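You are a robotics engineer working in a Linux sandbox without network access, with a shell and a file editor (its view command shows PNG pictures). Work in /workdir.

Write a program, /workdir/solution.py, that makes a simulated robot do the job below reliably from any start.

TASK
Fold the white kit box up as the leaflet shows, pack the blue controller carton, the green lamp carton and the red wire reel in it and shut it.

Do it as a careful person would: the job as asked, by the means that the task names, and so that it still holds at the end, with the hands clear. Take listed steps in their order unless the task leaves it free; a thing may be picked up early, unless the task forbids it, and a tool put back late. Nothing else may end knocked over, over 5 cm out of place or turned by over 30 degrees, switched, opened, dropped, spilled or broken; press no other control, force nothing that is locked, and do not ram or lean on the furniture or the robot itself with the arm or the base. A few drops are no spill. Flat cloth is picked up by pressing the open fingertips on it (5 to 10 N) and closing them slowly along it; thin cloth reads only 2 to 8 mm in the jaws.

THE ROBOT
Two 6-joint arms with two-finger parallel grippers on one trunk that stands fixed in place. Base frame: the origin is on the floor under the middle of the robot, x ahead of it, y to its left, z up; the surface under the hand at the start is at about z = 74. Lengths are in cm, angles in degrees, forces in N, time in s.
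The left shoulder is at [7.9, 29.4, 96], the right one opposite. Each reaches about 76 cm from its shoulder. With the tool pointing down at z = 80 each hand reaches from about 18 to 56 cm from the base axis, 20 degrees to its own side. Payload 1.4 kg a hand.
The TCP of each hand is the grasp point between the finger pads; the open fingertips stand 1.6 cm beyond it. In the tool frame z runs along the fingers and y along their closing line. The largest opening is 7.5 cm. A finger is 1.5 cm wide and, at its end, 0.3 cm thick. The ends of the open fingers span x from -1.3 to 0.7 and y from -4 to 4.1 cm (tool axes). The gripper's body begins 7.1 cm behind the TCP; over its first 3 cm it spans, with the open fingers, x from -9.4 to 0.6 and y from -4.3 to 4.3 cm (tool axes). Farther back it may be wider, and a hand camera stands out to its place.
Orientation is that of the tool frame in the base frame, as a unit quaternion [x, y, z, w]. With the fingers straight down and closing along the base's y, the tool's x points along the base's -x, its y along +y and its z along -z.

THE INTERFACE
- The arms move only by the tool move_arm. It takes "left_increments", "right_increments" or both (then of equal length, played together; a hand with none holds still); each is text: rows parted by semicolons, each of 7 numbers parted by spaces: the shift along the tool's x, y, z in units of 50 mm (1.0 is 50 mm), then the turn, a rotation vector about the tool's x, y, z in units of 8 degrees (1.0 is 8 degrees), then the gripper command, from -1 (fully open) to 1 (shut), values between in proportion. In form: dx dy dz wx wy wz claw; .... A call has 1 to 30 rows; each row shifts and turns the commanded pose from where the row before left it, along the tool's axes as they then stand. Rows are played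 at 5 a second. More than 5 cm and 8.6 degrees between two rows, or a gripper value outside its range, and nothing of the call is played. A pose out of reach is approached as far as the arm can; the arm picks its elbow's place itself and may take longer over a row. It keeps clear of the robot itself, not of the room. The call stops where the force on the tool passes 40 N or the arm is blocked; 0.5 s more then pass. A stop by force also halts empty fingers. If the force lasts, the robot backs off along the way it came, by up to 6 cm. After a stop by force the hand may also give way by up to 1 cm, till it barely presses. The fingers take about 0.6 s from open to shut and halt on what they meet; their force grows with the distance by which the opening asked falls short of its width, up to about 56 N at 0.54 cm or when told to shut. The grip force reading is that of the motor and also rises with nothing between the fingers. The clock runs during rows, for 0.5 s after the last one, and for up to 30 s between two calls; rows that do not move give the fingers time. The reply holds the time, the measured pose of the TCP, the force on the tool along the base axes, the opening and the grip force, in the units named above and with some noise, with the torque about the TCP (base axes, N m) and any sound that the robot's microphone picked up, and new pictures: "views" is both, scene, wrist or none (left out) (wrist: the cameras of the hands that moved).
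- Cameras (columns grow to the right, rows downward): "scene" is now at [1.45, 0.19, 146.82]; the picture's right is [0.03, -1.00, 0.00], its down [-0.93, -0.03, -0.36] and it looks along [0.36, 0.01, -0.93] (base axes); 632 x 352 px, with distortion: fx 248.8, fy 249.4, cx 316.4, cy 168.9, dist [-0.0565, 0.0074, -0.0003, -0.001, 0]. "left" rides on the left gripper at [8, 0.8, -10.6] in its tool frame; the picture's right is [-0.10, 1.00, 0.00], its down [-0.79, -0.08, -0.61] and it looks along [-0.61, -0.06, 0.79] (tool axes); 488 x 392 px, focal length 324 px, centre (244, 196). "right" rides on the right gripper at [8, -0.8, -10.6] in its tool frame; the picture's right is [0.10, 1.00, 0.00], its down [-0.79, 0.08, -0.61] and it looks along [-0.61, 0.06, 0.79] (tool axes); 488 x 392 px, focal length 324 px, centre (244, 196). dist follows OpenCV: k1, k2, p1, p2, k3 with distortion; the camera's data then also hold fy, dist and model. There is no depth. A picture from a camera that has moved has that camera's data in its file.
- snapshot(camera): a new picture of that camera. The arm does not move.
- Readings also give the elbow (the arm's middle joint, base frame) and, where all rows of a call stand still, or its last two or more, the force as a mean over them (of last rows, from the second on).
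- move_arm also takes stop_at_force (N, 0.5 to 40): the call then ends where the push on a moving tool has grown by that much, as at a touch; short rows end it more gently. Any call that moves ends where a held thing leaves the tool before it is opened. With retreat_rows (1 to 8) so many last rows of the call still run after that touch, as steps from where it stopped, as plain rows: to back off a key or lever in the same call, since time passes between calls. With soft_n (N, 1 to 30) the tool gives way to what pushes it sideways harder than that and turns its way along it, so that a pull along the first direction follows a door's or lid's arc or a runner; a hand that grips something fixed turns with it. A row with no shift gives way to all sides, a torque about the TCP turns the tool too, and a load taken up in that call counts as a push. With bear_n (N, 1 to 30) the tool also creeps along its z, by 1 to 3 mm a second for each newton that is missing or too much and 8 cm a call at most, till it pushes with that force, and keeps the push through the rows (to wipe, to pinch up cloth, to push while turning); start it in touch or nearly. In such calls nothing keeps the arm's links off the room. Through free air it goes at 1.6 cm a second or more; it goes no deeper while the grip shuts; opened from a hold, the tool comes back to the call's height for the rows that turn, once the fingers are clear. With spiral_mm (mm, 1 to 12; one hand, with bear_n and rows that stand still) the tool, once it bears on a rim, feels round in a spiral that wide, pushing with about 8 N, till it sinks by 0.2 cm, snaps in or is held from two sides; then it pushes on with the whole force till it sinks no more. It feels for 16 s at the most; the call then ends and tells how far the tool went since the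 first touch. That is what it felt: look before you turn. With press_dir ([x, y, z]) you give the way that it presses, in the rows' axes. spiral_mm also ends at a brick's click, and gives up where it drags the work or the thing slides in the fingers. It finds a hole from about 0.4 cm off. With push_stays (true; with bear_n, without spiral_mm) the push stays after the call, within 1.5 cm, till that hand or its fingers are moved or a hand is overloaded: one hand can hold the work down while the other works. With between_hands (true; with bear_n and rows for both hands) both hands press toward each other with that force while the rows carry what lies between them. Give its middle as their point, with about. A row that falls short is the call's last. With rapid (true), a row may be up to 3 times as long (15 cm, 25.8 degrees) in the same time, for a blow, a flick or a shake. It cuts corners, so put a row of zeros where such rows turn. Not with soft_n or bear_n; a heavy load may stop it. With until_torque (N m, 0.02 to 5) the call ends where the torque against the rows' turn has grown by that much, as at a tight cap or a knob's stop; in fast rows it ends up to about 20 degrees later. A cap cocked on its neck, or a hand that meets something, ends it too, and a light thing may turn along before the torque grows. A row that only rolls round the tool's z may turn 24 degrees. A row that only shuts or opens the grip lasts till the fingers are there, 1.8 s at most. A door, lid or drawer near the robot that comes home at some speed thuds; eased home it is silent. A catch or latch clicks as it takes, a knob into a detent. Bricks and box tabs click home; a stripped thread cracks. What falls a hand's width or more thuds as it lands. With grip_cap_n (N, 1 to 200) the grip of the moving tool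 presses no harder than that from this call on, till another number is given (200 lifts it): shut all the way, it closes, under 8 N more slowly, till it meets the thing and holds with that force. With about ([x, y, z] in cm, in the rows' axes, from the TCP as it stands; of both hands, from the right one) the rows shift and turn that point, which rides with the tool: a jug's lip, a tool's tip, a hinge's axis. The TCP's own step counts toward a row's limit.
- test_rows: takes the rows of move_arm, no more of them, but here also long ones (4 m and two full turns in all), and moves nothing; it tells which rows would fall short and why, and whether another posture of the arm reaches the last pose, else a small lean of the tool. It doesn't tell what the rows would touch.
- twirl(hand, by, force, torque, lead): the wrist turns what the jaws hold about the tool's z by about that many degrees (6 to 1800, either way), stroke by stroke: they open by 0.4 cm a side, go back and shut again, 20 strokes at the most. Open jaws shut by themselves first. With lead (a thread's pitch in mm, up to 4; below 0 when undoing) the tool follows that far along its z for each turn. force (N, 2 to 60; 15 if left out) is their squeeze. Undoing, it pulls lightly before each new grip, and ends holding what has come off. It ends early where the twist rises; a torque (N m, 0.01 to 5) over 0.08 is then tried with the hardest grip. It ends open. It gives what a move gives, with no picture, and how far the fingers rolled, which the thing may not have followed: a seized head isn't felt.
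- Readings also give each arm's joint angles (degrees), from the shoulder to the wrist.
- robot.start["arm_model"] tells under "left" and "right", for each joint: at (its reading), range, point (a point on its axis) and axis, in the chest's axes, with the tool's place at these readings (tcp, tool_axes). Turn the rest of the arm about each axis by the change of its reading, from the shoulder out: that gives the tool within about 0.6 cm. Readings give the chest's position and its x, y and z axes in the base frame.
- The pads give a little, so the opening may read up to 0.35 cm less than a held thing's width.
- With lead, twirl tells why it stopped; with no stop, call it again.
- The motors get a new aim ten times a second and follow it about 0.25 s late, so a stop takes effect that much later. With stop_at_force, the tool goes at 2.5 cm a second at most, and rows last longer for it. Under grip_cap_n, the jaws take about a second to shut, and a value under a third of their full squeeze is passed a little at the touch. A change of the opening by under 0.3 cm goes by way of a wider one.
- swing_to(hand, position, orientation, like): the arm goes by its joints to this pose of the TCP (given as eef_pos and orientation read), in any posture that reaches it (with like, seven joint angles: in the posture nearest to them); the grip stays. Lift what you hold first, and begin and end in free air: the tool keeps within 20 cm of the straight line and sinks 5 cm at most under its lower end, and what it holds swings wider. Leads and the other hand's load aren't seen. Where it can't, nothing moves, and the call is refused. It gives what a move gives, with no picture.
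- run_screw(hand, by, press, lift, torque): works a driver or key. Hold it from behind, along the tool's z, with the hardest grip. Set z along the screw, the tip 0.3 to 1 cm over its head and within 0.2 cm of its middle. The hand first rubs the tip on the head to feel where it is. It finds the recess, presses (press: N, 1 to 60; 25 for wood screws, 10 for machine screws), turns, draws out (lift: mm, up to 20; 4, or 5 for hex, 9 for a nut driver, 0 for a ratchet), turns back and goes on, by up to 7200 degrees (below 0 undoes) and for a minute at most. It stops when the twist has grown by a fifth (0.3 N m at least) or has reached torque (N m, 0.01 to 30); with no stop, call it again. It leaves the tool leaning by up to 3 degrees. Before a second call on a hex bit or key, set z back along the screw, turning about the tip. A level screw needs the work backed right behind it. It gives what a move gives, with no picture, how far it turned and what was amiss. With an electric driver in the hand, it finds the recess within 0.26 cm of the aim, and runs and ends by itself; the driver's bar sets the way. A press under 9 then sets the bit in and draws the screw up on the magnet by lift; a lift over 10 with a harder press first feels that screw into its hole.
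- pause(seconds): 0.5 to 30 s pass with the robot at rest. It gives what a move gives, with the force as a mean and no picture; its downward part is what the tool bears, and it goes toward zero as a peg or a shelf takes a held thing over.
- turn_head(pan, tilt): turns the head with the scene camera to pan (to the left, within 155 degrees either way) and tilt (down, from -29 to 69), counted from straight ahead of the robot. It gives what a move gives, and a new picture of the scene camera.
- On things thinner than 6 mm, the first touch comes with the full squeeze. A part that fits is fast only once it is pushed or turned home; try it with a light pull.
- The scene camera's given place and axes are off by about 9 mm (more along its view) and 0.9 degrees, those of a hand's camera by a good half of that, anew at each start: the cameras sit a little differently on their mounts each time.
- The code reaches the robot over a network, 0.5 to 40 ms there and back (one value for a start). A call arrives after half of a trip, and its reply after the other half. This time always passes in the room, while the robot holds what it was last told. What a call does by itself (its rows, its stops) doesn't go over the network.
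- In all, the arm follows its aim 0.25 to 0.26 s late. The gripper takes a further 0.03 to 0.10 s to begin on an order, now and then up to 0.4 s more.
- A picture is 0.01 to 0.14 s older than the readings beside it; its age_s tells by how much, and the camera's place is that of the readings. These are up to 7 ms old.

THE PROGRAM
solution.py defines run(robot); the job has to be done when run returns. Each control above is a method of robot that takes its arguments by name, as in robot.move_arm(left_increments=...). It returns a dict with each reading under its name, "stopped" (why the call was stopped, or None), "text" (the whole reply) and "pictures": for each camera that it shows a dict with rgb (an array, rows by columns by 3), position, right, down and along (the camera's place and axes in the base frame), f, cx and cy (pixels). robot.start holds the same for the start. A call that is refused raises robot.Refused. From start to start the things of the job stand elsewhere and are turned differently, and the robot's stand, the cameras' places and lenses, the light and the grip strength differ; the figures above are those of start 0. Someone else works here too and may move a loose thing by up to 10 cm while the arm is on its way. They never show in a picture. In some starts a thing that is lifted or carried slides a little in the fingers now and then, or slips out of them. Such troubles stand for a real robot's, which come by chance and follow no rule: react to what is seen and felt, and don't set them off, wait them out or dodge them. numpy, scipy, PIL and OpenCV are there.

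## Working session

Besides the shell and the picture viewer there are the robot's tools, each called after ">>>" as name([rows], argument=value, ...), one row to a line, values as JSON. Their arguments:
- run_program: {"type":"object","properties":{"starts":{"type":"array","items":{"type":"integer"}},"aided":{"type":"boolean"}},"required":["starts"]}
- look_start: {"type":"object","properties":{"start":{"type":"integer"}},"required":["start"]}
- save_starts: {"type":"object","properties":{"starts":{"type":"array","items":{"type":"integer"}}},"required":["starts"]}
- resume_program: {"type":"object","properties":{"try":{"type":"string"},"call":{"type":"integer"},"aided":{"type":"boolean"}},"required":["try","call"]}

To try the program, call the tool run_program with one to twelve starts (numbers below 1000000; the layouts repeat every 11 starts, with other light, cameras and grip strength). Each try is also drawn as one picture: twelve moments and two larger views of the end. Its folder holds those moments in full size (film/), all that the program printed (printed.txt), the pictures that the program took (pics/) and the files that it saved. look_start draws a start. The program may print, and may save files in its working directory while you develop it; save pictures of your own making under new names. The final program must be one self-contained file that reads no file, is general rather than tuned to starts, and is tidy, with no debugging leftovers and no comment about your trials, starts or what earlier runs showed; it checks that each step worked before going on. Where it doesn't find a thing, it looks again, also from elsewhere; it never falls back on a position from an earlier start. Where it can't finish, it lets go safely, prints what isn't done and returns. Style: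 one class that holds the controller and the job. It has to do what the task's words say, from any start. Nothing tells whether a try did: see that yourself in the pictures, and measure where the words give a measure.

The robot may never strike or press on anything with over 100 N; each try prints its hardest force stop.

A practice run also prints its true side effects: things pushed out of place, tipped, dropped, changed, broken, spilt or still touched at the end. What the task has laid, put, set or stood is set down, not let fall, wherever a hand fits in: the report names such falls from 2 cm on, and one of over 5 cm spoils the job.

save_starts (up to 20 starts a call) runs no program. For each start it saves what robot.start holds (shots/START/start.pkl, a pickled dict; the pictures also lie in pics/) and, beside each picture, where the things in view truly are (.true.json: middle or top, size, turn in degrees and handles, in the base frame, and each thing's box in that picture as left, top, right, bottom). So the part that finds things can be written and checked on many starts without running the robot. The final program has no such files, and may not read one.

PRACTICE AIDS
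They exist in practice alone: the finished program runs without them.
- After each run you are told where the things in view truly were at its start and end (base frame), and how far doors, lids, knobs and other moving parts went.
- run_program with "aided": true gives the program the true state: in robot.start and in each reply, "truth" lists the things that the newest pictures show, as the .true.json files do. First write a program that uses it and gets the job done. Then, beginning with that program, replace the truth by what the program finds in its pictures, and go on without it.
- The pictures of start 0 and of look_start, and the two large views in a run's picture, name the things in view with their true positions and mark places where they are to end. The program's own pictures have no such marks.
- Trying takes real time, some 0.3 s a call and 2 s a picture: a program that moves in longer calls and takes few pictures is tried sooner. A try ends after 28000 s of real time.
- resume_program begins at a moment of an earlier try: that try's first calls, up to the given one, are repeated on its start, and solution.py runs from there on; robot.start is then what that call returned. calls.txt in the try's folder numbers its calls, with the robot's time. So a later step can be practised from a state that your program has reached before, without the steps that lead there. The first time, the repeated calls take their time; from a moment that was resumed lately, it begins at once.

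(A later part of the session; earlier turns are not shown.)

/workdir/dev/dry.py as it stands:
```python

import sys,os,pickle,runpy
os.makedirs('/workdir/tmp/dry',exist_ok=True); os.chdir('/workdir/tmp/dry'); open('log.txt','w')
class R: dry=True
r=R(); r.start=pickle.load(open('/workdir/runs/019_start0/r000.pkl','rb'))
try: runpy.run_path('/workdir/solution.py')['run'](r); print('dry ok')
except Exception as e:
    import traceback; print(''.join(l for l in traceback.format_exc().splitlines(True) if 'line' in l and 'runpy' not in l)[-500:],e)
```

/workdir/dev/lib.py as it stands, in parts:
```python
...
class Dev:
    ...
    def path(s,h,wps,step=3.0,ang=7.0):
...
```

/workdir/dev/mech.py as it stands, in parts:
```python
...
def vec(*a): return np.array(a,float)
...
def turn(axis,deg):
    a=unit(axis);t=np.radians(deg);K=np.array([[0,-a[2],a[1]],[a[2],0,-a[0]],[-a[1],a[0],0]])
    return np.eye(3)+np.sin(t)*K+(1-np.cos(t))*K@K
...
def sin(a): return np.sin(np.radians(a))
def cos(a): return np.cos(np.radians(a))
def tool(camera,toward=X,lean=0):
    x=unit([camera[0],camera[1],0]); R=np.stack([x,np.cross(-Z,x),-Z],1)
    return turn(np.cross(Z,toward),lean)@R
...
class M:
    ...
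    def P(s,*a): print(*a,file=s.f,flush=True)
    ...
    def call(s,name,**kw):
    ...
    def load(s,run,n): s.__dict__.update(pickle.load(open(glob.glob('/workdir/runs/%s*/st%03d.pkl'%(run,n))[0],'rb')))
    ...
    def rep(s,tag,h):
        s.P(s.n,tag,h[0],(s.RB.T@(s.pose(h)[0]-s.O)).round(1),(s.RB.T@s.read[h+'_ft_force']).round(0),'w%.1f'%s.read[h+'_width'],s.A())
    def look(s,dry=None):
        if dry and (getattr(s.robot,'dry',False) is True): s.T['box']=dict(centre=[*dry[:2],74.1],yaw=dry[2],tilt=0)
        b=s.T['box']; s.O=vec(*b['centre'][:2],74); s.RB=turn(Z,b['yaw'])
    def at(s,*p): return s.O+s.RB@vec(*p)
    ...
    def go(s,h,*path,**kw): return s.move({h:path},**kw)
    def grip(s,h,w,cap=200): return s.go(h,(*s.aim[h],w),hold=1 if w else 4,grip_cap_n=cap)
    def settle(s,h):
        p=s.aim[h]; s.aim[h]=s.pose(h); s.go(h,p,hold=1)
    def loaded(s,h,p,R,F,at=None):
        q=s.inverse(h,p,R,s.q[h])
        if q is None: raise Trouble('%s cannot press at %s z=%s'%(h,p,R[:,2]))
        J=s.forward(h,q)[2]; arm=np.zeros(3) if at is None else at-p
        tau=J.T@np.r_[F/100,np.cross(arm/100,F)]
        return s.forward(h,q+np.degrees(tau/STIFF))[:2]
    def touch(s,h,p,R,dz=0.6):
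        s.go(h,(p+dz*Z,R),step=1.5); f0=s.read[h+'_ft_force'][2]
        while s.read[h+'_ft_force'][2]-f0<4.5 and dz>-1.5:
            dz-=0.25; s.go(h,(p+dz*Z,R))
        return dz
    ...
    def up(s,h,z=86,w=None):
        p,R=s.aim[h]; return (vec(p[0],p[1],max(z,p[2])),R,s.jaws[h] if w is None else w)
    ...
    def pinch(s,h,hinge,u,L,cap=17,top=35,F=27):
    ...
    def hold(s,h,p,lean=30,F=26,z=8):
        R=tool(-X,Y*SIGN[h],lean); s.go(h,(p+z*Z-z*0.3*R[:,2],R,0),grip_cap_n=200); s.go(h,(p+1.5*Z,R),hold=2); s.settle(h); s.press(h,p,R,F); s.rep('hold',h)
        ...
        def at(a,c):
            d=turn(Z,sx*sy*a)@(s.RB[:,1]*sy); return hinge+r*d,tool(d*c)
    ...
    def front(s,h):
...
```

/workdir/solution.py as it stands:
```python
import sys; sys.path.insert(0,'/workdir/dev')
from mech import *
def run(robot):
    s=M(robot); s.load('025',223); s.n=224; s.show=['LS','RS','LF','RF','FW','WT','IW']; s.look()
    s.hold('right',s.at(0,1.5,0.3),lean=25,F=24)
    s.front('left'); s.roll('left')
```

```bash
cd /workdir; python - <<'E'
import pickle,numpy as np,sys
sys.path.insert(0,'dev')
from mech import *
for n in (247,249,250,251,252,253,255,258,260):
    s=pickle.load(open('runs/026_start0/st%d.pkl'%n,'rb')); T=s['T']; b=T['box']; O=vec(*b['centre'][:2],74); RB=turn(Z,b['yaw'])
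    f=lambda p:(RB.T@(np.array(p)-O)).round(2)
    rd=s['read']; R=Rotation.from_quat(rd['left_orientation']).as_matrix(); tip=np.array(rd['left_eef_pos'])+1.6*R[:,2]; w=rd['left_width']
    print(n,'WT',T['WT']['now'],f(T['WT']['pivot'])[1:],'IW',T['IW']['now'],f(T['IW']['pivot'])[1:],f(T['IW']['centre'])[1:],'tips',f(tip+w/2*R[:,1]),f(tip-w/2*R[:,1]),'z',RB.T@R[:,2],'F',RB.T@rd['left_ft_force'],RB.T@rd['left_torque'],'g',rd['left_grasp_force'],'Fr',RB.T@rd['right_ft_force'])
E
python dev/sheet.py 'film/*.png' 4 0.7
```

```text
247 WT 7.7 [-7.02  5.2 ] IW 26.5 [-7.02  5.9 ] [-5.71  8.1 ] tips [ 0.13 -5.45  9.04] [ 0.13 -5.45  9.04] z [-0.    0.27 -0.96] F [ 2.09 -1.65  0.6 ] [ 0.03  0.01 -0.02] g 41.7 Fr [ 2.18  1.05 20.7 ]
249 WT 9.2 [-6.62  5.3 ] IW 29.2 [-6.52  5.9 ] [-4.91  7.9 ] tips [  0.38 -10.65   7.02] [ 0.35 -4.9   8.59] z [ 0.01  0.26 -0.96] F [-2.77  0.49  0.6 ] [ 0.03 -0.03  0.03] g 0.1 Fr [ 1.56  0.79 21.9 ]
250 WT 6.4 [-6.62  5.2 ] IW 76.2 [-6.52  5.9 ] [-4.01  6.2 ] tips [ 0.49 -9.19  5.01] [ 0.56 -3.46  6.5 ] z [ 0.02  0.25 -0.97] F [-0.31 -8.7  12.2 ] [ 0.31 -0.03  0.02] g 0.1 Fr [ 1.65  2.09 21.6 ]
251 WT 8.6 [-6.52  5.2 ] IW 85.4 [-6.42  5.9 ] [-3.91  5.7 ] tips [ 0.48 -7.97  4.77] [ 0.58 -3.06  5.73] z [ 0.02  0.19 -0.98] F [-0.06 -9.42 21.1 ] [ 0.57  0.06 -0.02] g 0.1 Fr [ 1.39  1.21 19.2 ]
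252 WT 10.0 [-6.52  5.2 ] IW 92.3 [-6.42  5.9 ] [-4.01  5.3 ] tips [ 0.65 -7.1   4.45] [ 0.74 -3.23  4.9 ] z [ 0.03  0.11 -0.99] F [-1.68 -6.8  28.7 ] [ 0.49  0.03 -0.06] g 0.0 Fr [ 1.67  0.89 20.2 ]
253 WT 7.8 [-6.62  5.2 ] IW 105.3 [-6.52  5.9 ] [-4.21  4.9 ] tips [ 0.87 -6.88  3.94] [ 0.93 -3.7   4.04] z [ 0.04  0.03 -1.  ] F [-2.38 -2.54 28.9 ] [ 0.14  0.08 -0.02] g 18.1 Fr [ 3.32  1.67 22.7 ]
255 WT 14.8 [-6.62  5.2 ] IW 113.6 [-6.52  5.9 ] [-4.51  4.3 ] tips [ 0.81 -7.12  3.2 ] [ 0.82 -4.31  3.33] z [ 0.04  0.05 -1.  ] F [-1.13 -0.32 30.9 ] [ 0.07  0.13 -0.08] g 25.1 Fr [ 2.56  2.23 21.7 ]
258 WT 30.2 [-6.72  5.2 ] IW 117.0 [-6.32  5.8 ] [-5.01  3.7 ] tips [ 0.65 -6.87  2.88] [ 0.68 -4.61  2.98] z [ 0.04  0.04 -1.  ] F [-1.85 -2.08 24.6 ] [ 0.12  0.03 -0.12] g 22.9 Fr [ 1.86  2.28 22.2 ]
260 WT 16.2 [-9.93  4.1 ] IW 67.7 [-10.13   4.7 ] [-8.42  6.5 ] tips [-0.28 -7.91  8.84] [-0.25 -5.39  8.97] z [ 0.03  0.05 -1.  ] F [ 0.9  -0.06 -2.1 ] [0.02 0.03 0.  ] g 0.1 Fr [ 1.5  1.4 20.5]
```

View /workdir/runs/026_start0/film.png

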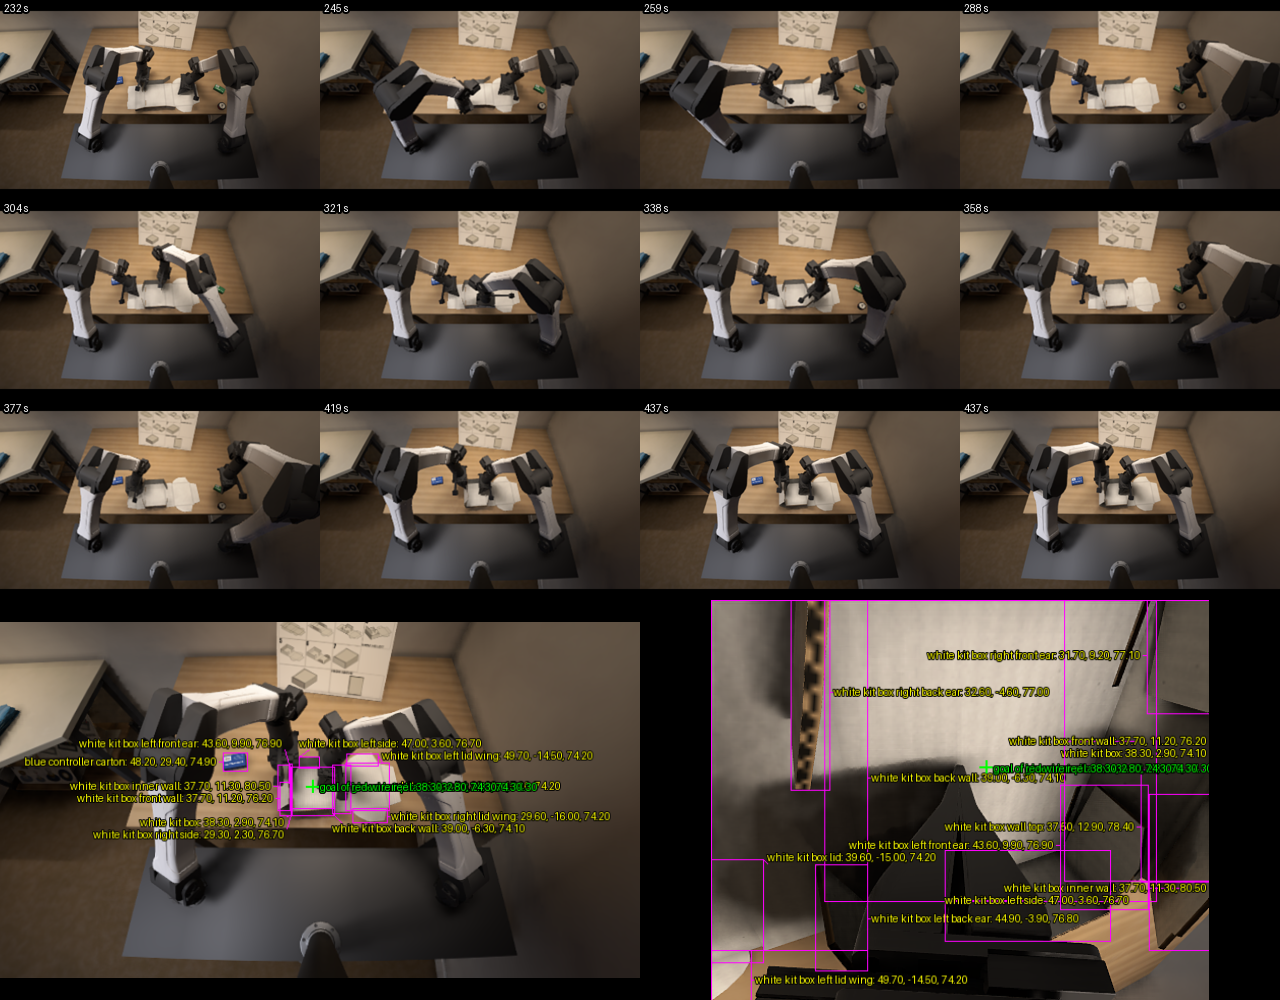

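```bash
cd /workdir; cat runs/024_start0/log.txt | head -12; cat runs/024_start0/solution.py; ls runs/024_start0/st1[123]*
```

```text
carry 13 left (-1, 0, -1)
121 carried l [ 3.6 10.5  8.5] [ 1.  1. -1.] w3.0 box 37.5 3.5 74.2 y-176 t0 LS=88 RS=82 LF=-35 LB=-35 RB=-10
132 hold r [ 0.2 14.8  0.1] [-2.  6. 17.] w0.0 box 37.5 3.5 74.2 y-176 t0 LS=88 RS=82 LB=-35 RB=-10
136 ear 1 l [-10.5  -9.1   2.8] [-1.  2.  2.] w0.3 box 37.4 3.5 74.2 y-176 t0 LS=90 LF=-34 LB=-35 RB=-10
139 peak 138 l [-5.9 -3.8  3. ] [-2.  1.  4.] w0.3 box 37.4 3.5 74.1 y-176 t0 LS=91 LF=136 LB=-35 RB=-10
142 rest l [-5.4 -6.8  7.7] [-0. -0. -2.] w2.1 box 37.4 3.5 74.2 y-176 t0 LS=89 LF=75 LB=-35 RB=-10
146 ear 1 l [ 9.4 -9.6  2.8] [ 1. -1.  0.] w0.3 box 37.6 3.6 74.2 y-176 t0 RS=88 RF=-12 RB=-10
import sys; sys.path.insert(0,'/workdir/dev')
from mech import *
def run(robot):
    s=M(robot); s.load('023',113); s.look()
    h=s.carry((36.5,3),-180); s.home(h); s.call('snapshot',camera='scene'); s.look((36.5,3,-180))
    s.hold('right',s.at(0,15,0.3),F=18)
    s.ear('left','LF',-1,-1); s.ear('left','RF',1,-1)
    s.travel('left',vec(32,32,90),tool(-X),0); s.home('right'); s.call('snapshot',camera='scene'); s.look()
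    s.hold('left',s.at(0,-10,0.3),F=18)
    s.ear('right','LB',-1,1); s.ear('right','RB',1,1)
    s.travel('right',vec(32,-32,90),tool(-X),0); s.home('left'); s.call('snapshot',camera='scene'); s.save()
runs/024_start0/st114.pkl
runs/024_start0/st115.pkl
runs/024_start0/st116.pkl
runs/024_start0/st117.pkl
runs/024_start0/st119.pkl
runs/024_start0/st120.pkl
runs/024_start0/st121.pkl
runs/024_start0/st122.pkl
runs/024_start0/st124.pkl
runs/024_start0/st125.pkl
runs/024_start0/st126.pkl
runs/024_start0/st127.pkl
runs/024_start0/st128.pkl
runs/024_start0/st129.pkl
runs/024_start0/st130.pkl
runs/024_start0/st131.pkl
runs/024_start0/st132.pkl
runs/024_start0/st133.pkl
runs/024_start0/st134.pkl
runs/024_start0/st135.pkl
runs/024_start0/st136.pkl
runs/024_start0/st138.pkl
```

```bash
cd /workdir; cat > solution.py <<'E'
import sys; sys.path.insert(0,'/workdir/dev')
from mech import *
def run(robot):
    s=M(robot); s.load('024',122); s.n=123; s.show=['FW','WT','IW']; s.look(); h='left'
    u=-s.RB[:,1]
    s.pinch('left',s.at(0,-12.45,0),u,4.9)
    s.go(h,(s.at(0,-22,8),tool(-X,u,30))); s.look()
    s.hold('right',s.at(0,-7.5,0.3),lean=35,F=26)
    hinge=s.at(0,-11.75,0); L=5.55; r=4; v=np.cross(Z,u); cam=-v if v[0]>0 else v
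    def arc(a,r=r): return hinge+r*cos(a)*u+(0.15+r*sin(a))*Z,tool(cam,u,np.interp(a,[0,40,70,130,180],[42,38,30,25,25]))
    out=hinge+(L+2)*u
    s.go(h,(out+6*Z,arc(0)[1])); s.grip(h,0); s.go(h,(out+1.2*Z,arc(0)[1]),hold=2); s.settle(h); dz=s.touch(h,out+0.2*Z,arc(0)[1],0.9)
    s.go(h,(out+(dz+0.75)*Z,arc(0)[1]),(hinge+(L-1.1)*u+(dz+0.75)*Z,arc(0)[1]),step=0.7); s.rep('under',h)
    for a in range(15,136,15):
        s.go(h,arc(a,np.interp(a,[0,45,135],[4.5,4,3.7])),step=0.7); s.rep('a %d'%a,h); s.P([s.T[k]['now'] for k in s.show],s.RB.T@s.read['left_torque'])
    s.call('pause',seconds=2); s.rep('pause',h); s.call('snapshot',camera='left')
    for a in range(120,29,-15):
        s.go(h,arc(a,3.8),step=0.7); s.rep('a %d'%a,h)
E
timeout 100 python dev/dry.py
```

```text
dry ok
```

>>> resume_program(try="024_start0", call=123, aided=true)

```text
start 0: the program ran to its end; ended at 268 s after 58 calls; force stops 0; side effects: kit box is still touched; kit box left side is still touched; picture: runs/027_start0/film.png
truly, at the start (base frame, cm): white kit box middle [41.4, 5.3, 74.1], turned -72.0 degrees; blue controller carton middle [48.2, 29.4, 74.9], turned 101.0 degrees; white kit box inside top [41.6, 5.4, 74.3], turned -72.0 degrees; green lamp carton middle [53.8, -11.6, 74.9], turned 55.0 degrees; red wire reel middle [38.1, -16.1, 74.9], turned -119.0 degrees; white kit box left side middle [38.0, 16.0, 74.1], turned to -0.0 degrees (shut 90.0, open 0.0); white kit box left front ear middle [29.2, 13.2, 74.1], turned to -0.0 degrees (shut 90.0, open 0.0); white kit box left back ear middle [46.8, 18.8, 74.1], turned to 0.0 degrees (shut 90.0, open 0.0); white kit box front wall middle [32.6, 2.5, 74.1], turned to -0.0 degrees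 (shut 90.0, open 0.0); white kit box wall top middle [29.9, 1.7, 74.1], turned to -0.0 degrees (shut 90.0, open 0.0); white kit box back wall middle [50.2, 8.1, 74.1], turned to -0.0 degrees (shut 90.0, open 0.0); white kit box inner wall middle [27.1, 0.8, 74.1], turned to -0.0 degrees (shut 90.0, open 0.0); white kit box left lid wing middle [55.7, 20.4, 74.1], turned to 0.0 degrees (shut 90.0, open 0.0); white kit box lid middle [58.5, 10.7, 74.1], turned to -0.0 degrees (shut 90.0, open 0.0); white kit box right side middle [44.8, -5.4, 74.1], turned to -0.0 degrees (shut 90.0, open 0.0); white kit box right front ear middle [36.0, -8.2, 74.1], turned to -0.0 degrees (shut 90.0, open 0.0)
truly, at the end (base frame, cm): white kit box middle [37.5, 3.5, 74.1], turned -176.0 degrees; blue controller carton middle [48.2, 29.4, 74.9], turned 101.0 degrees; white kit box inside top [37.5, 3.3, 74.3], turned -176.0 degrees; green lamp carton middle [42.0, -39.5, 74.9], turned 55.0 degrees; white kit box inner wall middle [36.6, 16.5, 76.7], turned to 73.0 degrees (shut 90.0, open 0.0); white kit box front wall middle [36.9, 12.7, 74.2], turned to 0.5 degrees (shut 90.0, open 0.0); white kit box wall top middle [36.7, 15.6, 74.2], turned to 1.4 degrees (shut 90.0, open 0.0); white kit box right front ear middle [27.4, 12.0, 76.6], turned to -10.2 degrees (shut 90.0, open 0.0); white kit box right side middle [28.5, 2.9, 76.7], turned to 82.3 degrees (shut 90.0, open 0.0); white kit box left side middle [46.5, 4.1, 76.7], turned to 81.2 degrees (shut 90.0, open 0.0); white kit box left front ear middle [47.5, 12.9, 76.4], turned to -33.3 degrees (shut 90.0, open 0.0); white kit box back wall middle [38.1, -5.7, 74.1], turned to 0.0 degrees (shut 90.0, open 0.0); white kit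 box right back ear middle [28.6, -6.3, 76.6], turned to -10.1 degrees (shut 90.0, open 0.0); white kit box left back ear middle [48.6, -4.5, 76.4], turned to -32.9 degrees (shut 90.0, open 0.0); white kit box lid middle [38.7, -14.4, 74.2], turned to -0.0 degrees (shut 90.0, open 0.0); white kit box right lid wing middle [28.6, -15.4, 74.2], turned to 0.0 degrees (shut 90.0, open 0.0)
truly, parts that move: white kit box left side turns from 90 (shut) to 0 (open) degrees: -0 at the start, -0 to 93.2 on the way, 81.2 at the end; white kit box left front ear turns from 90 (shut) to 0 (open) degrees: -0 at the start, -35.2 to -0 on the way, -33.3 at the end; white kit box left back ear turns from 90 (shut) to 0 (open) degrees: 0 at the start, -35.3 to 0 on the way, -32.9 at the end; white kit box front wall turns from 90 (shut) to 0 (open) degrees: -0 at the start, -0.2 to 10.3 on the way, 0.5 at the end; white kit box wall top turns from 90 (shut) to 0 (open) degrees: -0 at the start, -0.8 to 12.8 on the way, 1.4 at the end; white kit box back wall turns from 90 (shut) to 0 (open) degrees: -0 at the start, -0.2 to 3.2 on the way, 0 at the end; white kit box inner wall turns from 90 (shut) to 0 (open) degrees: -0 at the start, -0 to 131.7 on the way, 73 at the end; white kit box left lid wing turns from 90 (shut) to 0 (open) degrees: 0 at the start, 0 to 0 on the way, 0 at the end
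```

```bash
cd /workdir; cat runs/027_start0/log.txt
```

```text
132 press l [  0.4 -15.2  -0.1] [-2. -2. 27.] w6.4 box 37.5 3.4 74.2 y-176 t0 
133 pinch l [  0.4 -14.7  -0.2] [-3. -4. 27.] w5.3 box 37.4 3.6 74.2 y-176 t0 
143 rolled l [  0.3 -14.5   1.7] [-0.  1. 20.] w4.4 box 37.4 3.6 74.2 y-176 t0 WT=5 IW=36
145 free l [  0.4 -15.3   5.6] [-2.  1. -1.] w6.4 box 37.3 3.3 74.2 y-176 t0 IW=14
153 hold r [ 0.2 -7.5  0.2] [ 3.  5. 24.] w0.0 box 37.4 3.4 74.1 y-176 t0 IW=14
163 under l [  0.3 -16.8   0.4] [ -2. -11.   6.] w0.0 box 37.5 3.5 74.1 y-176 t0 IW=14
164 a 15 l [  0.3 -16.8   0.6] [-1. -8.  0.] w0.0 box 37.5 3.5 74.1 y-176 t0 IW=15
[0.0, -0.0, 15.2] [ 0.    0.06 -0.02]
165 a 30 l [  0.3 -16.5   1.5] [-1. -9.  1.] w0.0 box 37.5 3.5 74.1 y-176 t0 WT=4 IW=24
[-0.0, 4.0, 23.5] [ 0.03  0.06 -0.04]
166 a 45 l [  0.3 -15.9   2.3] [ -1. -11.   2.] w0.0 box 37.5 3.5 74.1 y-176 t0 WT=8 IW=31
[-0.0, 7.9, 30.9] [ 0.   0.  -0.1]
167 a 60 l [  0.3 -14.1   3.4] [-0. -4.  0.] w0.0 box 37.5 3.5 74.1 y-176 t0 FW=4 WT=13 IW=48
[3.5, 12.8, 48.4] [ 0.06  0.03 -0.08]
168 a 75 l [  0.3 -13.4   3.6] [-0. -4. -0.] w0.0 box 37.5 3.5 74.1 y-176 t0 FW=5 WT=12 IW=56
[5.2, 12.5, 56.2] [-0.02  0.01 -0.04]
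169 a 90 l [  0.4 -12.7   3.5] [ 1. -6. -2.] w0.0 box 37.5 3.5 74.1 y-176 t0 FW=9 WT=12 IW=63
[9.2, 12.1, 63.2] [-0.02  0.02 -0.06]
170 a 105 l [  0.4 -11.9   3.5] [ 3. -8.  1.] w0.0 box 37.5 3.5 74.1 y-176 t0 FW=10 WT=13 IW=81
[9.7, 12.8, 80.9] [-0.02 -0.04 -0.05]
171 a 120 l [  0.4 -11.    3.3] [ 3. -6.  2.] w0.0 box 37.5 3.5 74.1 y-176 t0 FW=10 WT=13 IW=107
[10.3, 12.8, 106.8] [-0.   -0.01 -0.04]
172 a 135 l [ 0.5 -9.8  2.8] [ 2. -4.  2.] w0.0 box 37.5 3.5 74.1 y-176 t0 FW=4 WT=10 IW=132
[3.8, 10.1, 131.5] [-0.04  0.   -0.05]
173 pause l [ 0.5 -9.8  2.8] [ 1. -3.  2.] w0.0 box 37.5 3.5 74.1 y-176 t0 FW=4 WT=10 IW=132
175 a 120 l [  0.2 -10.1   3.3] [-2. -1. -1.] w0.0 box 37.5 3.5 74.1 y-176 t0 FW=2 WT=7 IW=126
176 a 105 l [  0.1 -10.9   3.7] [-3. -0. -0.] w0.0 box 37.5 3.5 74.1 y-176 t0 WT=6 IW=113
177 a 90 l [ -0.  -11.9   3.9] [-2.  1.  0.] w0.0 box 37.5 3.5 74.1 y-176 t0 WT=5 IW=101
178 a 75 l [ -0.  -12.8   3.8] [-3.  0. -1.] w0.0 box 37.5 3.5 74.1 y-176 t0 WT=3 IW=87
179 a 60 l [ -0.1 -13.6   3.6] [1. 0. 2.] w0.0 box 37.5 3.5 74.1 y-176 t0 WT=2 IW=77
180 a 45 l [ -0.1 -14.4   3. ] [1. 0. 2.] w0.0 box 37.5 3.5 74.1 y-176 t0 IW=73
181 a 30 l [ -0.1 -14.9   2.2] [0. 0. 1.] w0.0 box 37.5 3.5 74.1 y-176 t0 IW=73
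```

```bash
cd /workdir
cat > solution.py <<'E'
import sys; sys.path.insert(0,'/workdir/dev')
from mech import *
def run(robot):
    s=M(robot); s.load('025',201); s.n=202; s.show=['LS','RS','LF','RF','FW','WT','IW']; s.look(); h='left'
    u=-s.RB[:,1]
    s.pinch('left',s.at(0,-11.55,0),u,5.8,cap=15)
    s.go(h,(s.at(0,-22,8),tool(-X,u,30))); s.look()
    s.hold('right',s.at(0,2.5,0.3),lean=25,F=24)
    s.front('left')
E
timeout 100 python dev/dry.py
```

```text
dry ok
```

>>> resume_program(try="025_start0", call=202, aided=true)

```text
start 0: the program ran to its end; ended at 419 s after 44 calls; force stops 0; side effects: kit box left back ear is still touched; picture: runs/028_start0/film.png
truly, at the start (base frame, cm): white kit box middle [41.4, 5.3, 74.1], turned -72.0 degrees; blue controller carton middle [48.2, 29.4, 74.9], turned 101.0 degrees; white kit box inside top [41.6, 5.4, 74.3], turned -72.0 degrees; green lamp carton middle [53.8, -11.6, 74.9], turned 55.0 degrees; red wire reel middle [38.1, -16.1, 74.9], turned -119.0 degrees; white kit box left side middle [38.0, 16.0, 74.1], turned to -0.0 degrees (shut 90.0, open 0.0); white kit box left front ear middle [29.2, 13.2, 74.1], turned to -0.0 degrees (shut 90.0, open 0.0); white kit box left back ear middle [46.8, 18.8, 74.1], turned to 0.0 degrees (shut 90.0, open 0.0); white kit box front wall middle [32.6, 2.5, 74.1], turned to -0.0 degrees (shut 90.0, open 0.0); white kit box wall top middle [29.9, 1.7, 74.1], turned to -0.0 degrees (shut 90.0, open 0.0); white kit box back wall middle [50.2, 8.1, 74.1], turned to -0.0 degrees (shut 90.0, open 0.0); white kit box inner wall middle [27.1, 0.8, 74.1], turned to -0.0 degrees (shut 90.0, open 0.0); white kit box left lid wing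 middle [55.7, 20.4, 74.1], turned to 0.0 degrees (shut 90.0, open 0.0); white kit box lid middle [58.5, 10.7, 74.1], turned to -0.0 degrees (shut 90.0, open 0.0); white kit box right side middle [44.8, -5.4, 74.1], turned to -0.0 degrees (shut 90.0, open 0.0); white kit box right front ear middle [36.0, -8.2, 74.1], turned to -0.0 degrees (shut 90.0, open 0.0)
truly, at the end (base frame, cm): white kit box middle [38.7, 2.0, 74.2], turned -175.0 degrees; blue controller carton middle [48.2, 29.4, 74.9], turned 101.0 degrees; white kit box inside top [38.8, 1.8, 74.3], turned -175.0 degrees; white kit box back wall middle [39.6, -7.2, 74.1], turned to 0.3 degrees (shut 90.0, open 0.0); white kit box right back ear middle [33.2, -5.6, 77.0], turned to 74.8 degrees (shut 90.0, open 0.0); white kit box left back ear middle [45.3, -4.9, 76.6], turned to 66.3 degrees (shut 90.0, open 0.0); white kit box left side middle [47.3, 2.8, 76.7], turned to 92.1 degrees (shut 90.0, open 0.0); white kit box right side middle [29.8, 1.2, 76.7], turned to 83.1 degrees (shut 90.0, open 0.0); white kit box left front ear middle [43.8, 9.6, 76.6], turned to 75.1 degrees (shut 90.0, open 0.0); white kit box right front ear middle [31.9, 8.5, 77.0], turned to 73.3 degrees (shut 90.0, open 0.0); white kit box front wall middle [37.9, 11.2, 74.2], turned to -0.3 degrees (shut 90.0, open 0.0); white kit box wall top middle [37.6, 14.1, 74.2], turned to -0.0 degrees (shut 90.0, open 0.0); white kit box inner wall middle [37.4, 16.4, 75.6], turned to 34.4 degrees (shut 90.0, open 0.0); white kit box lid middle [40.4, -15.9, 74.2], turned to -0.0 degrees (shut 90.0, open 0.0); white kit box right lid wing middle [30.4, -17.1, 74.2], turned to 0.2 degrees (shut 90.0, open 0.0); white kit box left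 lid wing middle [50.5, -15.2, 74.2], turned to 0.1 degrees (shut 90.0, open 0.0)
truly, parts that move: white kit box left side turns from 90 (shut) to 0 (open) degrees: -0 at the start, -0 to 92.1 on the way, 92.1 at the end; white kit box left front ear turns from 90 (shut) to 0 (open) degrees: -0 at the start, -0 to 84.1 on the way, 75.1 at the end; white kit box left back ear turns from 90 (shut) to 0 (open) degrees: 0 at the start, -36.6 to 131.2 on the way, 66.3 at the end; white kit box front wall turns from 90 (shut) to 0 (open) degrees: -0 at the start, -0.3 to 11.2 on the way, -0.3 at the end; white kit box wall top turns from 90 (shut) to 0 (open) degrees: -0 at the start, -0 to 15.1 on the way, -0 at the end; white kit box back wall turns from 90 (shut) to 0 (open) degrees: -0 at the start, -1.3 to 6 on the way, 0.3 at the end; white kit box inner wall turns from 90 (shut) to 0 (open) degrees: -0 at the start, -0 to 60.2 on the way, 34.4 at the end; white kit box left lid wing turns from 90 (shut) to 0 (open) degrees: 0 at the start, 0 to 0.1 on the way, 0.1 at the end
```

```bash
cd /workdir; cat runs/028_start0/log.txt
```

```text
210 press l [  0.3 -14.8  -0.1] [-1.  3. 27.] w7.2 box 37.7 3.2 74.1 y-176 t0 LS=86 RS=83 LF=75
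211 pinch l [  0.4 -14.5  -0.1] [-2. -4. 28.] w6.4 box 37.7 3.5 74.1 y-176 t0 LS=86 RS=83 LF=75
221 rolled l [  0.6 -14.3   1.8] [ 0. -3. 22.] w4.0 box 38.0 3.2 74.1 y-174 t0 LS=92 RS=83 LF=84 WT=6 IW=37
223 free l [  0.3 -15.    5.7] [-2.  2. -1.] w7.3 box 38.6 2.0 74.1 y-175 t0 LS=89 RS=83 LF=75 IW=15
231 hold r [0.1 2.4 0.5] [ 6.  4. 25.] w0.0 box 38.7 2.0 74.2 y-175 t0 LS=92 RS=83 LF=75 IW=15
dz -0.09999999999999998 0.33481304955626
241 under l [  0.3 -16.6   0.5] [-2. -6. -0.] w0.0 box 38.7 2.0 74.2 y-175 t0 LS=92 RS=83 LF=75 IW=15
242 up 20 l [  0.3 -15.7   2.9] [ 1. -4. -2.] w0.0 box 38.7 2.0 74.3 y-175 t1 LS=92 RS=83 LF=75 WT=8 IW=29
243 up 40 l [  0.2 -14.    5.5] [-0. -5. -1.] w0.0 box 38.7 2.0 74.5 y-175 t3 LS=91 RS=83 LF=75 FW=6 WT=14 IW=41
244 up 60 l [  0.2 -11.9   7.4] [-1. -3. -4.] w0.0 box 38.7 1.9 74.8 y-175 t6 LS=90 RS=83 LF=76 FW=11 WT=15 IW=60
245 up 80 l [-0.3 -8.   9.1] [ 3. -1.  0.] w0.0 box 38.7 2.0 74.2 y-175 t0 LS=92 RS=83 LF=75 IW=34
246 up 100 l [-0.2 -5.   9.2] [ 3. -2.  0.] w0.0 box 38.7 2.0 74.2 y-175 t0 LS=92 RS=83 LF=75 IW=34
```

```bash
cd /workdir; cat > solution.py <<'E'
import sys; sys.path.insert(0,'/workdir/dev')
from mech import *
def run(robot):
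    s=M(robot); s.load('026',258); s.show=['LS','RS','LF','RF','FW','WT','IW']; h='left'
    p,R=s.aim['right']; s.go('right',(p+2*Z,R),(p+8*Z+4*s.RB[:,1],R)); s.rep('holder off',h)
    for cap in (30,38,46,200):
        s.grip(h,0,cap); s.rep('cap %d %.0f'%(cap,s.read['left_grasp_force']),h)
    s.call('pause',seconds=2); s.rep('pause',h)
    s.call('snapshot',camera='left'); s.call('snapshot',camera='right')
    s.grip(h,2.5); s.rep('open',h); s.go(h,s.up(h,83),views='both'); s.rep('up',h)
E
timeout 100 python dev/dry.py
```

```text
dry ok
```

>>> resume_program(try="026_start0", call=258, aided=true)

```text
start 0: the program ran to its end; ended at 451 s after 10 calls; force stops 0; side effects: kit box front is still touched; kit box inner is still touched; picture: runs/029_start0/film.png
truly, at the start (base frame, cm): white kit box middle [41.4, 5.3, 74.1], turned -72.0 degrees; blue controller carton middle [48.2, 29.4, 74.9], turned 101.0 degrees; white kit box inside top [41.6, 5.4, 74.3], turned -72.0 degrees; green lamp carton middle [53.8, -11.6, 74.9], turned 55.0 degrees; red wire reel middle [38.1, -16.1, 74.9], turned -119.0 degrees; white kit box left side middle [38.0, 16.0, 74.1], turned to -0.0 degrees (shut 90.0, open 0.0); white kit box left front ear middle [29.2, 13.2, 74.1], turned to -0.0 degrees (shut 90.0, open 0.0); white kit box left back ear middle [46.8, 18.8, 74.1], turned to 0.0 degrees (shut 90.0, open 0.0); white kit box front wall middle [32.6, 2.5, 74.1], turned to -0.0 degrees (shut 90.0, open 0.0); white kit box wall top middle [29.9, 1.7, 74.1], turned to -0.0 degrees (shut 90.0, open 0.0); white kit box back wall middle [50.2, 8.1, 74.1], turned to -0.0 degrees (shut 90.0, open 0.0); white kit box inner wall middle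 [27.1, 0.8, 74.1], turned to -0.0 degrees (shut 90.0, open 0.0); white kit box left lid wing middle [55.7, 20.4, 74.1], turned to 0.0 degrees (shut 90.0, open 0.0); white kit box lid middle [58.5, 10.7, 74.1], turned to -0.0 degrees (shut 90.0, open 0.0); white kit box right side middle [44.8, -5.4, 74.1], turned to -0.0 degrees (shut 90.0, open 0.0); white kit box right front ear middle [36.0, -8.2, 74.1], turned to -0.0 degrees (shut 90.0, open 0.0)
truly, at the end (base frame, cm): white kit box middle [38.7, 4.3, 78.3], turned -174.0 degrees; blue controller carton middle [48.2, 29.4, 74.9], turned 101.0 degrees; white kit box inside top [38.7, 4.1, 78.4], turned -174.0 degrees; green lamp carton middle [42.0, -39.5, 74.9], turned 55.0 degrees; red wire reel middle [29.9, -38.6, 74.9], turned -119.0 degrees; white kit box wall top middle [38.1, 9.8, 84.9], turned to 39.1 degrees (shut 90.0, open 0.0); white kit box inner wall middle [38.3, 8.3, 83.0], turned to 101.2 degrees (shut 90.0, open 0.0); white kit box front wall middle [38.1, 10.4, 82.2], turned to 86.4 degrees (shut 90.0, open 0.0); white kit box back wall middle [39.6, -4.7, 76.6], turned to 2.2 degrees (shut 90.0, open 0.0); white kit box right back ear middle [33.5, -3.7, 79.5], turned to 74.6 degrees (shut 90.0, open 0.0); white kit box left back ear middle [45.5, -2.9, 79.5], turned to 67.3 degrees (shut 90.0, open 0.0); white kit box lid middle [40.4, -13.3, 75.4], turned to 2.0 degrees (shut 90.0, open 0.0); white kit box right side middle [30.0, 2.9, 80.8], turned to 87.9 degrees (shut 90.0, open 0.0); white kit box left side middle [47.4, 4.6, 80.8], turned to 88.0 degrees (shut 90.0, open 0.0); white kit box right lid wing middle [30.4, -14.6, 75.4], turned to 0.2 degrees (shut 90.0, open 0.0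); white kit box left lid wing middle [50.5, -12.6, 75.4], turned to 0.1 degrees (shut 90.0, open 0.0)
truly, parts that move: white kit box left side turns from 90 (shut) to 0 (open) degrees: -0 at the start, -0 to 92 on the way, 88 at the end; white kit box left front ear turns from 90 (shut) to 0 (open) degrees: -0 at the start, -0 to 97.5 on the way, 89.3 at the end; white kit box left back ear turns from 90 (shut) to 0 (open) degrees: 0 at the start, 0 to 74.3 on the way, 67.3 at the end; white kit box front wall turns from 90 (shut) to 0 (open) degrees: -0 at the start, -0.1 to 90.9 on the way, 86.4 at the end; white kit box wall top turns from 90 (shut) to 0 (open) degrees: -0 at the start, -0.1 to 58.9 on the way, 39.1 at the end; white kit box back wall turns from 90 (shut) to 0 (open) degrees: -0 at the start, -0.2 to 2.2 on the way, 2.2 at the end; white kit box inner wall turns from 90 (shut) to 0 (open) degrees: -0 at the start, -0 to 123.1 on the way, 101.2 at the end; white kit box left lid wing turns from 90 (shut) to 0 (open) degrees: 0 at the start, 0 to 0.1 on the way, 0.1 at the end
```

```bash
cd /workdir; cat runs/029_start0/log.txt; python dev/sheet.py 'pics/*.png' 3 1
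```

```text
259 holder off l [ 0.4 -6.1  2.4] [ 0. -2. 15.] w1.1 box 38.2 2.9 74.1 y-176 t0 LS=87 RS=87 LF=90 RF=90 FW=90 WT=50 IW=123
260 cap 30 26 l [ 0.4 -6.3  2.3] [ 2. -2. 13.] w0.8 box 38.2 2.9 74.2 y-176 t0 LS=88 RS=88 LF=90 RF=90 FW=90 WT=58 IW=121
261 cap 38 34 l [ 0.4 -6.3  2.3] [-1. -2. 13.] w0.8 box 38.2 2.9 74.2 y-175 t0 LS=88 RS=88 LF=90 RF=90 FW=90 WT=59 IW=120
262 cap 46 56 l [ 0.4 -6.3  2.3] [-0. -1. 15.] w0.8 box 38.2 2.9 74.2 y-175 t0 LS=88 RS=88 LF=90 RF=90 FW=90 WT=59 IW=120
263 cap 200 56 l [ 0.4 -6.3  2.3] [ 0. -1. 14.] w0.8 box 38.3 2.9 74.2 y-175 t0 LS=88 RS=88 LF=90 RF=90 FW=90 WT=59 IW=120
264 pause l [ 0.4 -6.3  2.3] [-1. -1. 14.] w0.8 box 38.3 2.9 74.2 y-175 t0 LS=88 RS=88 LF=90 RF=90 FW=90 WT=59 IW=120
267 open l [ 0.4 -6.2  2.5] [ 0. -0.  0.] w2.5 box 38.2 3.5 74.1 y-175 t0 LS=88 RS=88 LF=90 FW=88 WT=47 IW=107
268 up l [-0.1 -6.3  8.9] [ 0. -1.  0.] w2.5 box 38.7 4.3 78.3 y-174 t11 LS=88 RS=88 LF=89 FW=86 WT=39 IW=101
```

```bash
cd /workdir
cat >> dev/mech.py <<'E'
    def form(s,h,end=(20,-10)):
        u=-s.RB[:,1]; H=s.at(0.5,-6.65,0.15); v=np.cross(Z,u); cam=-v if v[0]>0 else v
        def dirn(a): return cos(a)*u+sin(a)*Z
        def pose(a,lean,back=0):
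            I=H+4.3*dirn(a)+0.15*dirn(a+90); w=(H+5.1*dirn(a)-I)@dirn(-lean)+0.15
            return I+w/2*dirn(-lean)+back*dirn(90-lean),tool(cam,u,lean)
        a0=s.T['FW']['now']; l0=90-a0-7
        s.go(h,(*pose(a0,l0,8.5),3),hold=2); s.settle(h); s.go(h,pose(a0,l0),step=1.2,hold=1); s.rep('in',h); s.grip(h,0); s.rep('gripped',h)
        for k in np.linspace(0,1,7)[1:]:
            s.go(h,pose(a0+k*(end[0]-a0),l0+k*(end[1]-l0)),ang=3); s.rep('form',h)
        s.call('pause',seconds=2); s.rep('form',h); s.call('snapshot',camera=h)
        s.go(h,pose(35,0),ang=4); s.grip(h,3); s.go(h,pose(42,-5,3),pose(42,-10,8),step=1.2); s.rep('formed',h)
    def roll2(s,h):
        u=-s.RB[:,1]; H=s.at(0,-6.65,0.15); v=np.cross(Z,u); cam=-v if v[0]>0 else v
        def dirn(a): return cos(a)*u+sin(a)*Z
        def pose(a,t,w=None):
            r=np.interp(t,[30,90,180],[3.1,3.3,3.9]); inner=H+5.1*dirn(a)+0.7*dirn(a+np.interp(t,[60,120,180],[45,85,90]))+r*dirn(a+t)+0.15*dirn(a+t-90)
            lean=np.interp(t,[60,90,150],[20,15,0]); R=tool(cam,u,lean)
            if w is None: w=((H-inner)@u+0.15)/cos(lean)
            return inner+w/2*R[:,1]*np.sign(R[:,1]@u),R,w
        p,R,w=pose(22,60,5.5); s.go(h,(p+6*Z,R,w),(p,R),hold=1); s.settle(h)
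        for a,t in ((45,60),(60,70),(75,78),(90,85)): s.go(h,pose(a,t,5.5),step=0.7); s.rep('raise %d'%a,h)
        s.go(h,pose(90,98,5),pose(90,110,4.6),step=0.6); s.rep('110',h)
        for T in ([120,130],[140,150],[158,166],[173,180]):
            s.go(h,*[pose(90,t) for t in T],step=0.6,grip_cap_n=30); s.rep('%d'%T[-1],h)
        s.grip(h,0,30); s.rep('shut',h); s.call('snapshot',camera='left'); s.grip(h,2.5); s.rep('open',h)
E
cat > solution.py <<'E'
import sys; sys.path.insert(0,'/workdir/dev')
from mech import *
def run(robot):
    s=M(robot); s.load('026',247); s.show=['LS','RS','LF','RF','FW','WT','IW']; h='left'
    u=-s.RB[:,1]; H=s.at(0,-6.65,0.15)
    s.go(h,*[(H+8.8*(cos(a)*u+sin(a)*Z),tool(-X,u,l)) for a,l in ((85,20),(70,25),(55,30),(42,35))],(H+12*(cos(42)*u+sin(42)*Z),tool(-X,u,35)),step=1); s.rep('let go',h)
    if robot.dry is True: s.T['FW']['now']=46
    s.form(h); s.roll2(h)
E
timeout 100 python dev/dry.py
```

```text
dry ok
```

>>> resume_program(try="026_start0", call=247, aided=true)

```text
start 0: the program ran to its end; ended at 459 s after 30 calls; force stops 0; side effects: kit box is still touched; kit box roll is still touched; kit box inner is still touched; kit box left back ear is still touched; picture: runs/030_start0/film.png
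truly, at the start (base frame, cm): white kit box middle [41.4, 5.3, 74.1], turned -72.0 degrees; blue controller carton middle [48.2, 29.4, 74.9], turned 101.0 degrees; white kit box inside top [41.6, 5.4, 74.3], turned -72.0 degrees; green lamp carton middle [53.8, -11.6, 74.9], turned 55.0 degrees; red wire reel middle [38.1, -16.1, 74.9], turned -119.0 degrees; white kit box left side middle [38.0, 16.0, 74.1], turned to -0.0 degrees (shut 90.0, open 0.0); white kit box left front ear middle [29.2, 13.2, 74.1], turned to -0.0 degrees (shut 90.0, open 0.0); white kit box left back ear middle [46.8, 18.8, 74.1], turned to 0.0 degrees (shut 90.0, open 0.0); white kit box front wall middle [32.6, 2.5, 74.1], turned to -0.0 degrees (shut 90.0, open 0.0); white kit box wall top middle [29.9, 1.7, 74.1], turned to -0.0 degrees (shut 90.0, open 0.0); white kit box back wall middle [50.2, 8.1, 74.1], turned to -0.0 degrees (shut 90.0, open 0.0); white kit box inner wall middle [27.1, 0.8, 74.1], turned to -0.0 degrees (shut 90.0, open 0.0); white kit box left lid wing middle [55.7, 20.4, 74.1], turned to 0.0 degrees (shut 90.0, open 0.0); white kit box lid middle [58.5, 10.7, 74.1], turned to -0.0 degrees (shut 90.0, open 0.0); white kit box right side middle [44.8, -5.4, 74.1], turned to -0.0 degrees (shut 90.0, open 0.0); white kit box right front ear middle [36.0, -8.2, 74.1], turned to -0.0 degrees (shut 90.0, open 0.0)
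truly, at the end (base frame, cm): white kit box middle [38.3, 2.9, 74.1], turned -175.0 degrees; blue controller carton middle [48.2, 29.4, 74.9], turned 101.0 degrees; white kit box inside top [38.3, 2.7, 74.3], turned -175.0 degrees; white kit box front wall middle [37.7, 10.7, 76.4], turned to 63.2 degrees (shut 90.0, open 0.0); white kit box wall top middle [37.6, 11.9, 79.0], turned to 13.3 degrees (shut 90.0, open 0.0); white kit box inner wall middle [37.6, 11.2, 81.7], turned to 32.8 degrees (shut 90.0, open 0.0); white kit box left front ear middle [43.6, 9.8, 76.8], turned to 86.7 degrees (shut 90.0, open 0.0); white kit box back wall middle [39.0, -6.3, 74.2], turned to 0.3 degrees (shut 90.0, open 0.0); white kit box right front ear middle [31.1, 9.2, 77.5], turned to 79.3 degrees (shut 90.0, open 0.0); white kit box left back ear middle [45.0, -3.9, 76.8], turned to 68.4 degrees (shut 90.0, open 0.0); white kit box right back ear middle [32.0, -4.7, 77.4], turned to 74.9 degrees (shut 90.0, open 0.0); white kit box left side middle [47.0, 3.6, 76.7], turned to 87.3 degrees (shut 90.0, open 0.0); white kit box right side middle [28.9, 2.2, 76.6], turned to 71.9 degrees (shut 90.0, open 0.0); white kit box lid middle [39.7, -15.0, 74.2], turned to -0.1 degrees (shut 90.0, open 0.0); white kit box left lid wing middle [49.8, -14.5, 74.2], turned to 0.1 degrees (shut 90.0, open 0.0); white kit box right lid wing middle [29.7, -16.0, 74.2], turned to 0.2 degrees (shut 90.0, open 0.0)
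truly, parts that move: white kit box left side turns from 90 (shut) to 0 (open) degrees: -0 at the start, -0 to 92 on the way, 87.3 at the end; white kit box left front ear turns from 90 (shut) to 0 (open) degrees: -0 at the start, -0 to 89.1 on the way, 86.7 at the end; white kit box left back ear turns from 90 (shut) to 0 (open) degrees: 0 at the start, 0 to 74.3 on the way, 68.4 at the end; white kit box front wall turns from 90 (shut) to 0 (open) degrees: -0 at the start, -0.1 to 85.6 on the way, 63.2 at the end; white kit box wall top turns from 90 (shut) to 0 (open) degrees: -0 at the start, -0.1 to 13.3 on the way, 13.3 at the end; white kit box back wall turns from 90 (shut) to 0 (open) degrees: -0 at the start, -0 to 0.8 on the way, 0.3 at the end; white kit box inner wall turns from 90 (shut) to 0 (open) degrees: -0 at the start, -0 to 34.7 on the way, 32.8 at the end; white kit box left lid wing turns from 90 (shut) to 0 (open) degrees: 0 at the start, 0 to 0.1 on the way, 0.1 at the end
```

```bash
cd /workdir; cat runs/030_start0/log.txt; python dev/sheet.py 'pics/*.png' 3 1
```

```text
248 let go l [ -0.2 -15.6   7.9] [-0.  0. -2.] w0.0 box 38.2 2.9 74.1 y-176 t0 LS=86 RS=76 LF=82 RF=74 FW=40 IW=17
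251 in l [ 0.7 -9.9  3.3] [ 0. -1.  1.] w3.0 box 38.2 2.9 74.1 y-176 t0 LS=87 RS=76 LF=82 RF=74 FW=40 IW=17
252 gripped l [ 0.6 -9.7  3.5] [-2. -3.  4.] w0.2 box 38.2 2.9 74.1 y-176 t0 LS=87 RS=76 LF=83 RF=74 FW=44 WT=2 IW=4
253 form l [ 0.6 -9.4  3.7] [ 2. -1.  6.] w0.2 box 38.3 2.9 74.1 y-176 t0 LS=87 RS=74 LF=84 RF=75 FW=50 WT=2 IW=4
254 form l [ 0.7 -9.   3.9] [-1. -3. 11.] w0.3 box 38.3 2.9 74.1 y-176 t0 LS=87 RS=74 LF=86 RF=77 FW=57 WT=2 IW=4
255 form l [ 0.7 -8.7  4. ] [-1. -2. 13.] w0.3 box 38.3 2.9 74.1 y-176 t0 LS=87 RS=74 LF=86 RF=80 FW=63 WT=4 IW=4
256 form l [ 0.8 -8.3  4.1] [-2. -2. 25.] w0.3 box 38.3 2.9 74.1 y-176 t0 LS=87 RS=74 LF=87 RF=82 FW=69 WT=5 IW=4
257 form l [ 1.1 -8.   3.9] [-3.  1. 30.] w0.3 box 38.3 2.9 74.1 y-176 t0 LS=87 RS=74 LF=88 RF=85 FW=76 WT=6 IW=3
258 form l [ 1.1 -7.8  3.7] [-3.  2. 34.] w0.3 box 38.3 2.9 74.1 y-176 t0 LS=87 RS=74 LF=89 RF=87 FW=83 WT=7 IW=3
259 form l [ 1.1 -7.8  3.7] [-2.  3. 35.] w0.3 box 38.3 2.9 74.1 y-176 t0 LS=87 RS=74 LF=89 RF=87 FW=83 WT=8 IW=3
263 formed l [ 0.4 -8.5 11.1] [ 2. -1. -1.] w3.0 box 38.3 2.9 74.1 y-175 t0 LS=87 RS=73 LF=84 FW=44 IW=14
266 raise 45 l [ -0.1 -12.1   6.2] [ 1.  0. -2.] w5.5 box 38.3 2.9 74.1 y-175 t0 LS=87 RS=73 LF=83 FW=39 IW=14
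267 raise 60 l [-0.1 -9.5  6.8] [ 3. -2.  0.] w5.5 box 38.3 2.9 74.1 y-175 t0 LS=87 RS=73 LF=84 FW=46 IW=14
268 raise 75 l [ 0.  -7.3  6.3] [ 3. -3.  2.] w5.5 box 38.3 2.9 74.1 y-175 t0 LS=87 RS=72 LF=86 FW=57 WT=2 IW=15
269 raise 90 l [ 0.3 -5.7  5.1] [ 3. -4.  1.] w5.5 box 38.3 2.9 74.1 y-175 t0 LS=87 RS=72 LF=87 FW=69 WT=2 IW=14
270 110 l [ 0.1 -5.2  3.9] [ 3. -4.  1.] w4.6 box 38.3 2.9 74.1 y-175 t0 LS=87 RS=72 LF=88 FW=78 IW=14
271 130 l [ 0.1 -5.2  3.1] [ 2. -4.  3.] w3.7 box 38.3 2.9 74.1 y-175 t0 LS=87 RS=72 LF=89 FW=84 IW=14
272 150 l [ 0.1 -5.7  2.8] [ 1. -3. 13.] w2.8 box 38.3 2.9 74.1 y-175 t0 LS=87 RS=72 LF=89 FW=85 WT=3 IW=17
273 166 l [ 0.1 -6.5  2.6] [-0. -2. 23.] w2.0 box 38.3 2.9 74.1 y-175 t0 LS=87 RS=72 LF=89 FW=82 WT=6 IW=20
274 180 l [ 0.1 -7.3  2.5] [ 3. -4. 28.] w1.0 box 38.3 2.9 74.1 y-175 t0 LS=87 RS=72 LF=88 FW=78 WT=9 IW=20
275 shut l [ 0.1 -7.4  2.5] [ 1. -3. 28.] w0.9 box 38.3 2.9 74.1 y-175 t0 LS=87 RS=72 LF=88 FW=79 WT=9 IW=20
277 open l [ 0.1 -8.   2.1] [ 1. -6. 16.] w2.5 box 38.3 2.9 74.1 y-175 t0 LS=87 RS=72 LF=87 FW=63 WT=13 IW=33
```

```bash
cd /workdir; python - <<'E'
s=open('dev/mech.py').read()
a=s.index("        a0=s.T['FW']['now']; l0"); b=s.index("    def roll2")
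s=s[:a]+'''        a0=s.T['FW']['now']; l0=90-a0-7
        if not inside: s.go(h,(*pose(a0,l0,8.5),3),hold=2); s.settle(h); s.go(h,pose(a0,l0),step=1.2,hold=1); s.rep('in',h)
        s.grip(h,0,30); s.rep('gripped',h)
        for a,l,F in ((30,l0,5),(22,l0,9),(15,40,10),(13,28,10),(12,15,10),(11,2,10),(10,-10,10)):
            s.go(h,s.loaded(h,*pose(a,l),-F*Z),ang=3,step=0.5); s.rep('form %d %d'%(a,l),h)
        s.call('pause',seconds=2); s.rep('form',h); s.call('snapshot',camera=h)
        s.go(h,pose(20,-5),pose(35,0),ang=4,step=0.7); s.grip(h,3); s.go(h,pose(42,-5,3),pose(42,-10,8),step=1.2); s.rep('formed',h)
'''+s[b:]
s=s.replace("def form(s,h,end=(20,-10))","def form(s,h,inside=False)")
open('dev/mech.py','w').write(s)
E
cat > solution.py <<'E'
import sys; sys.path.insert(0,'/workdir/dev')
from mech import *
def run(robot):
    s=M(robot); s.load('030',251); h='left'
    s.form(h,True); s.roll2(h)
E
timeout 100 python dev/dry.py
```

```text
dry ok
```

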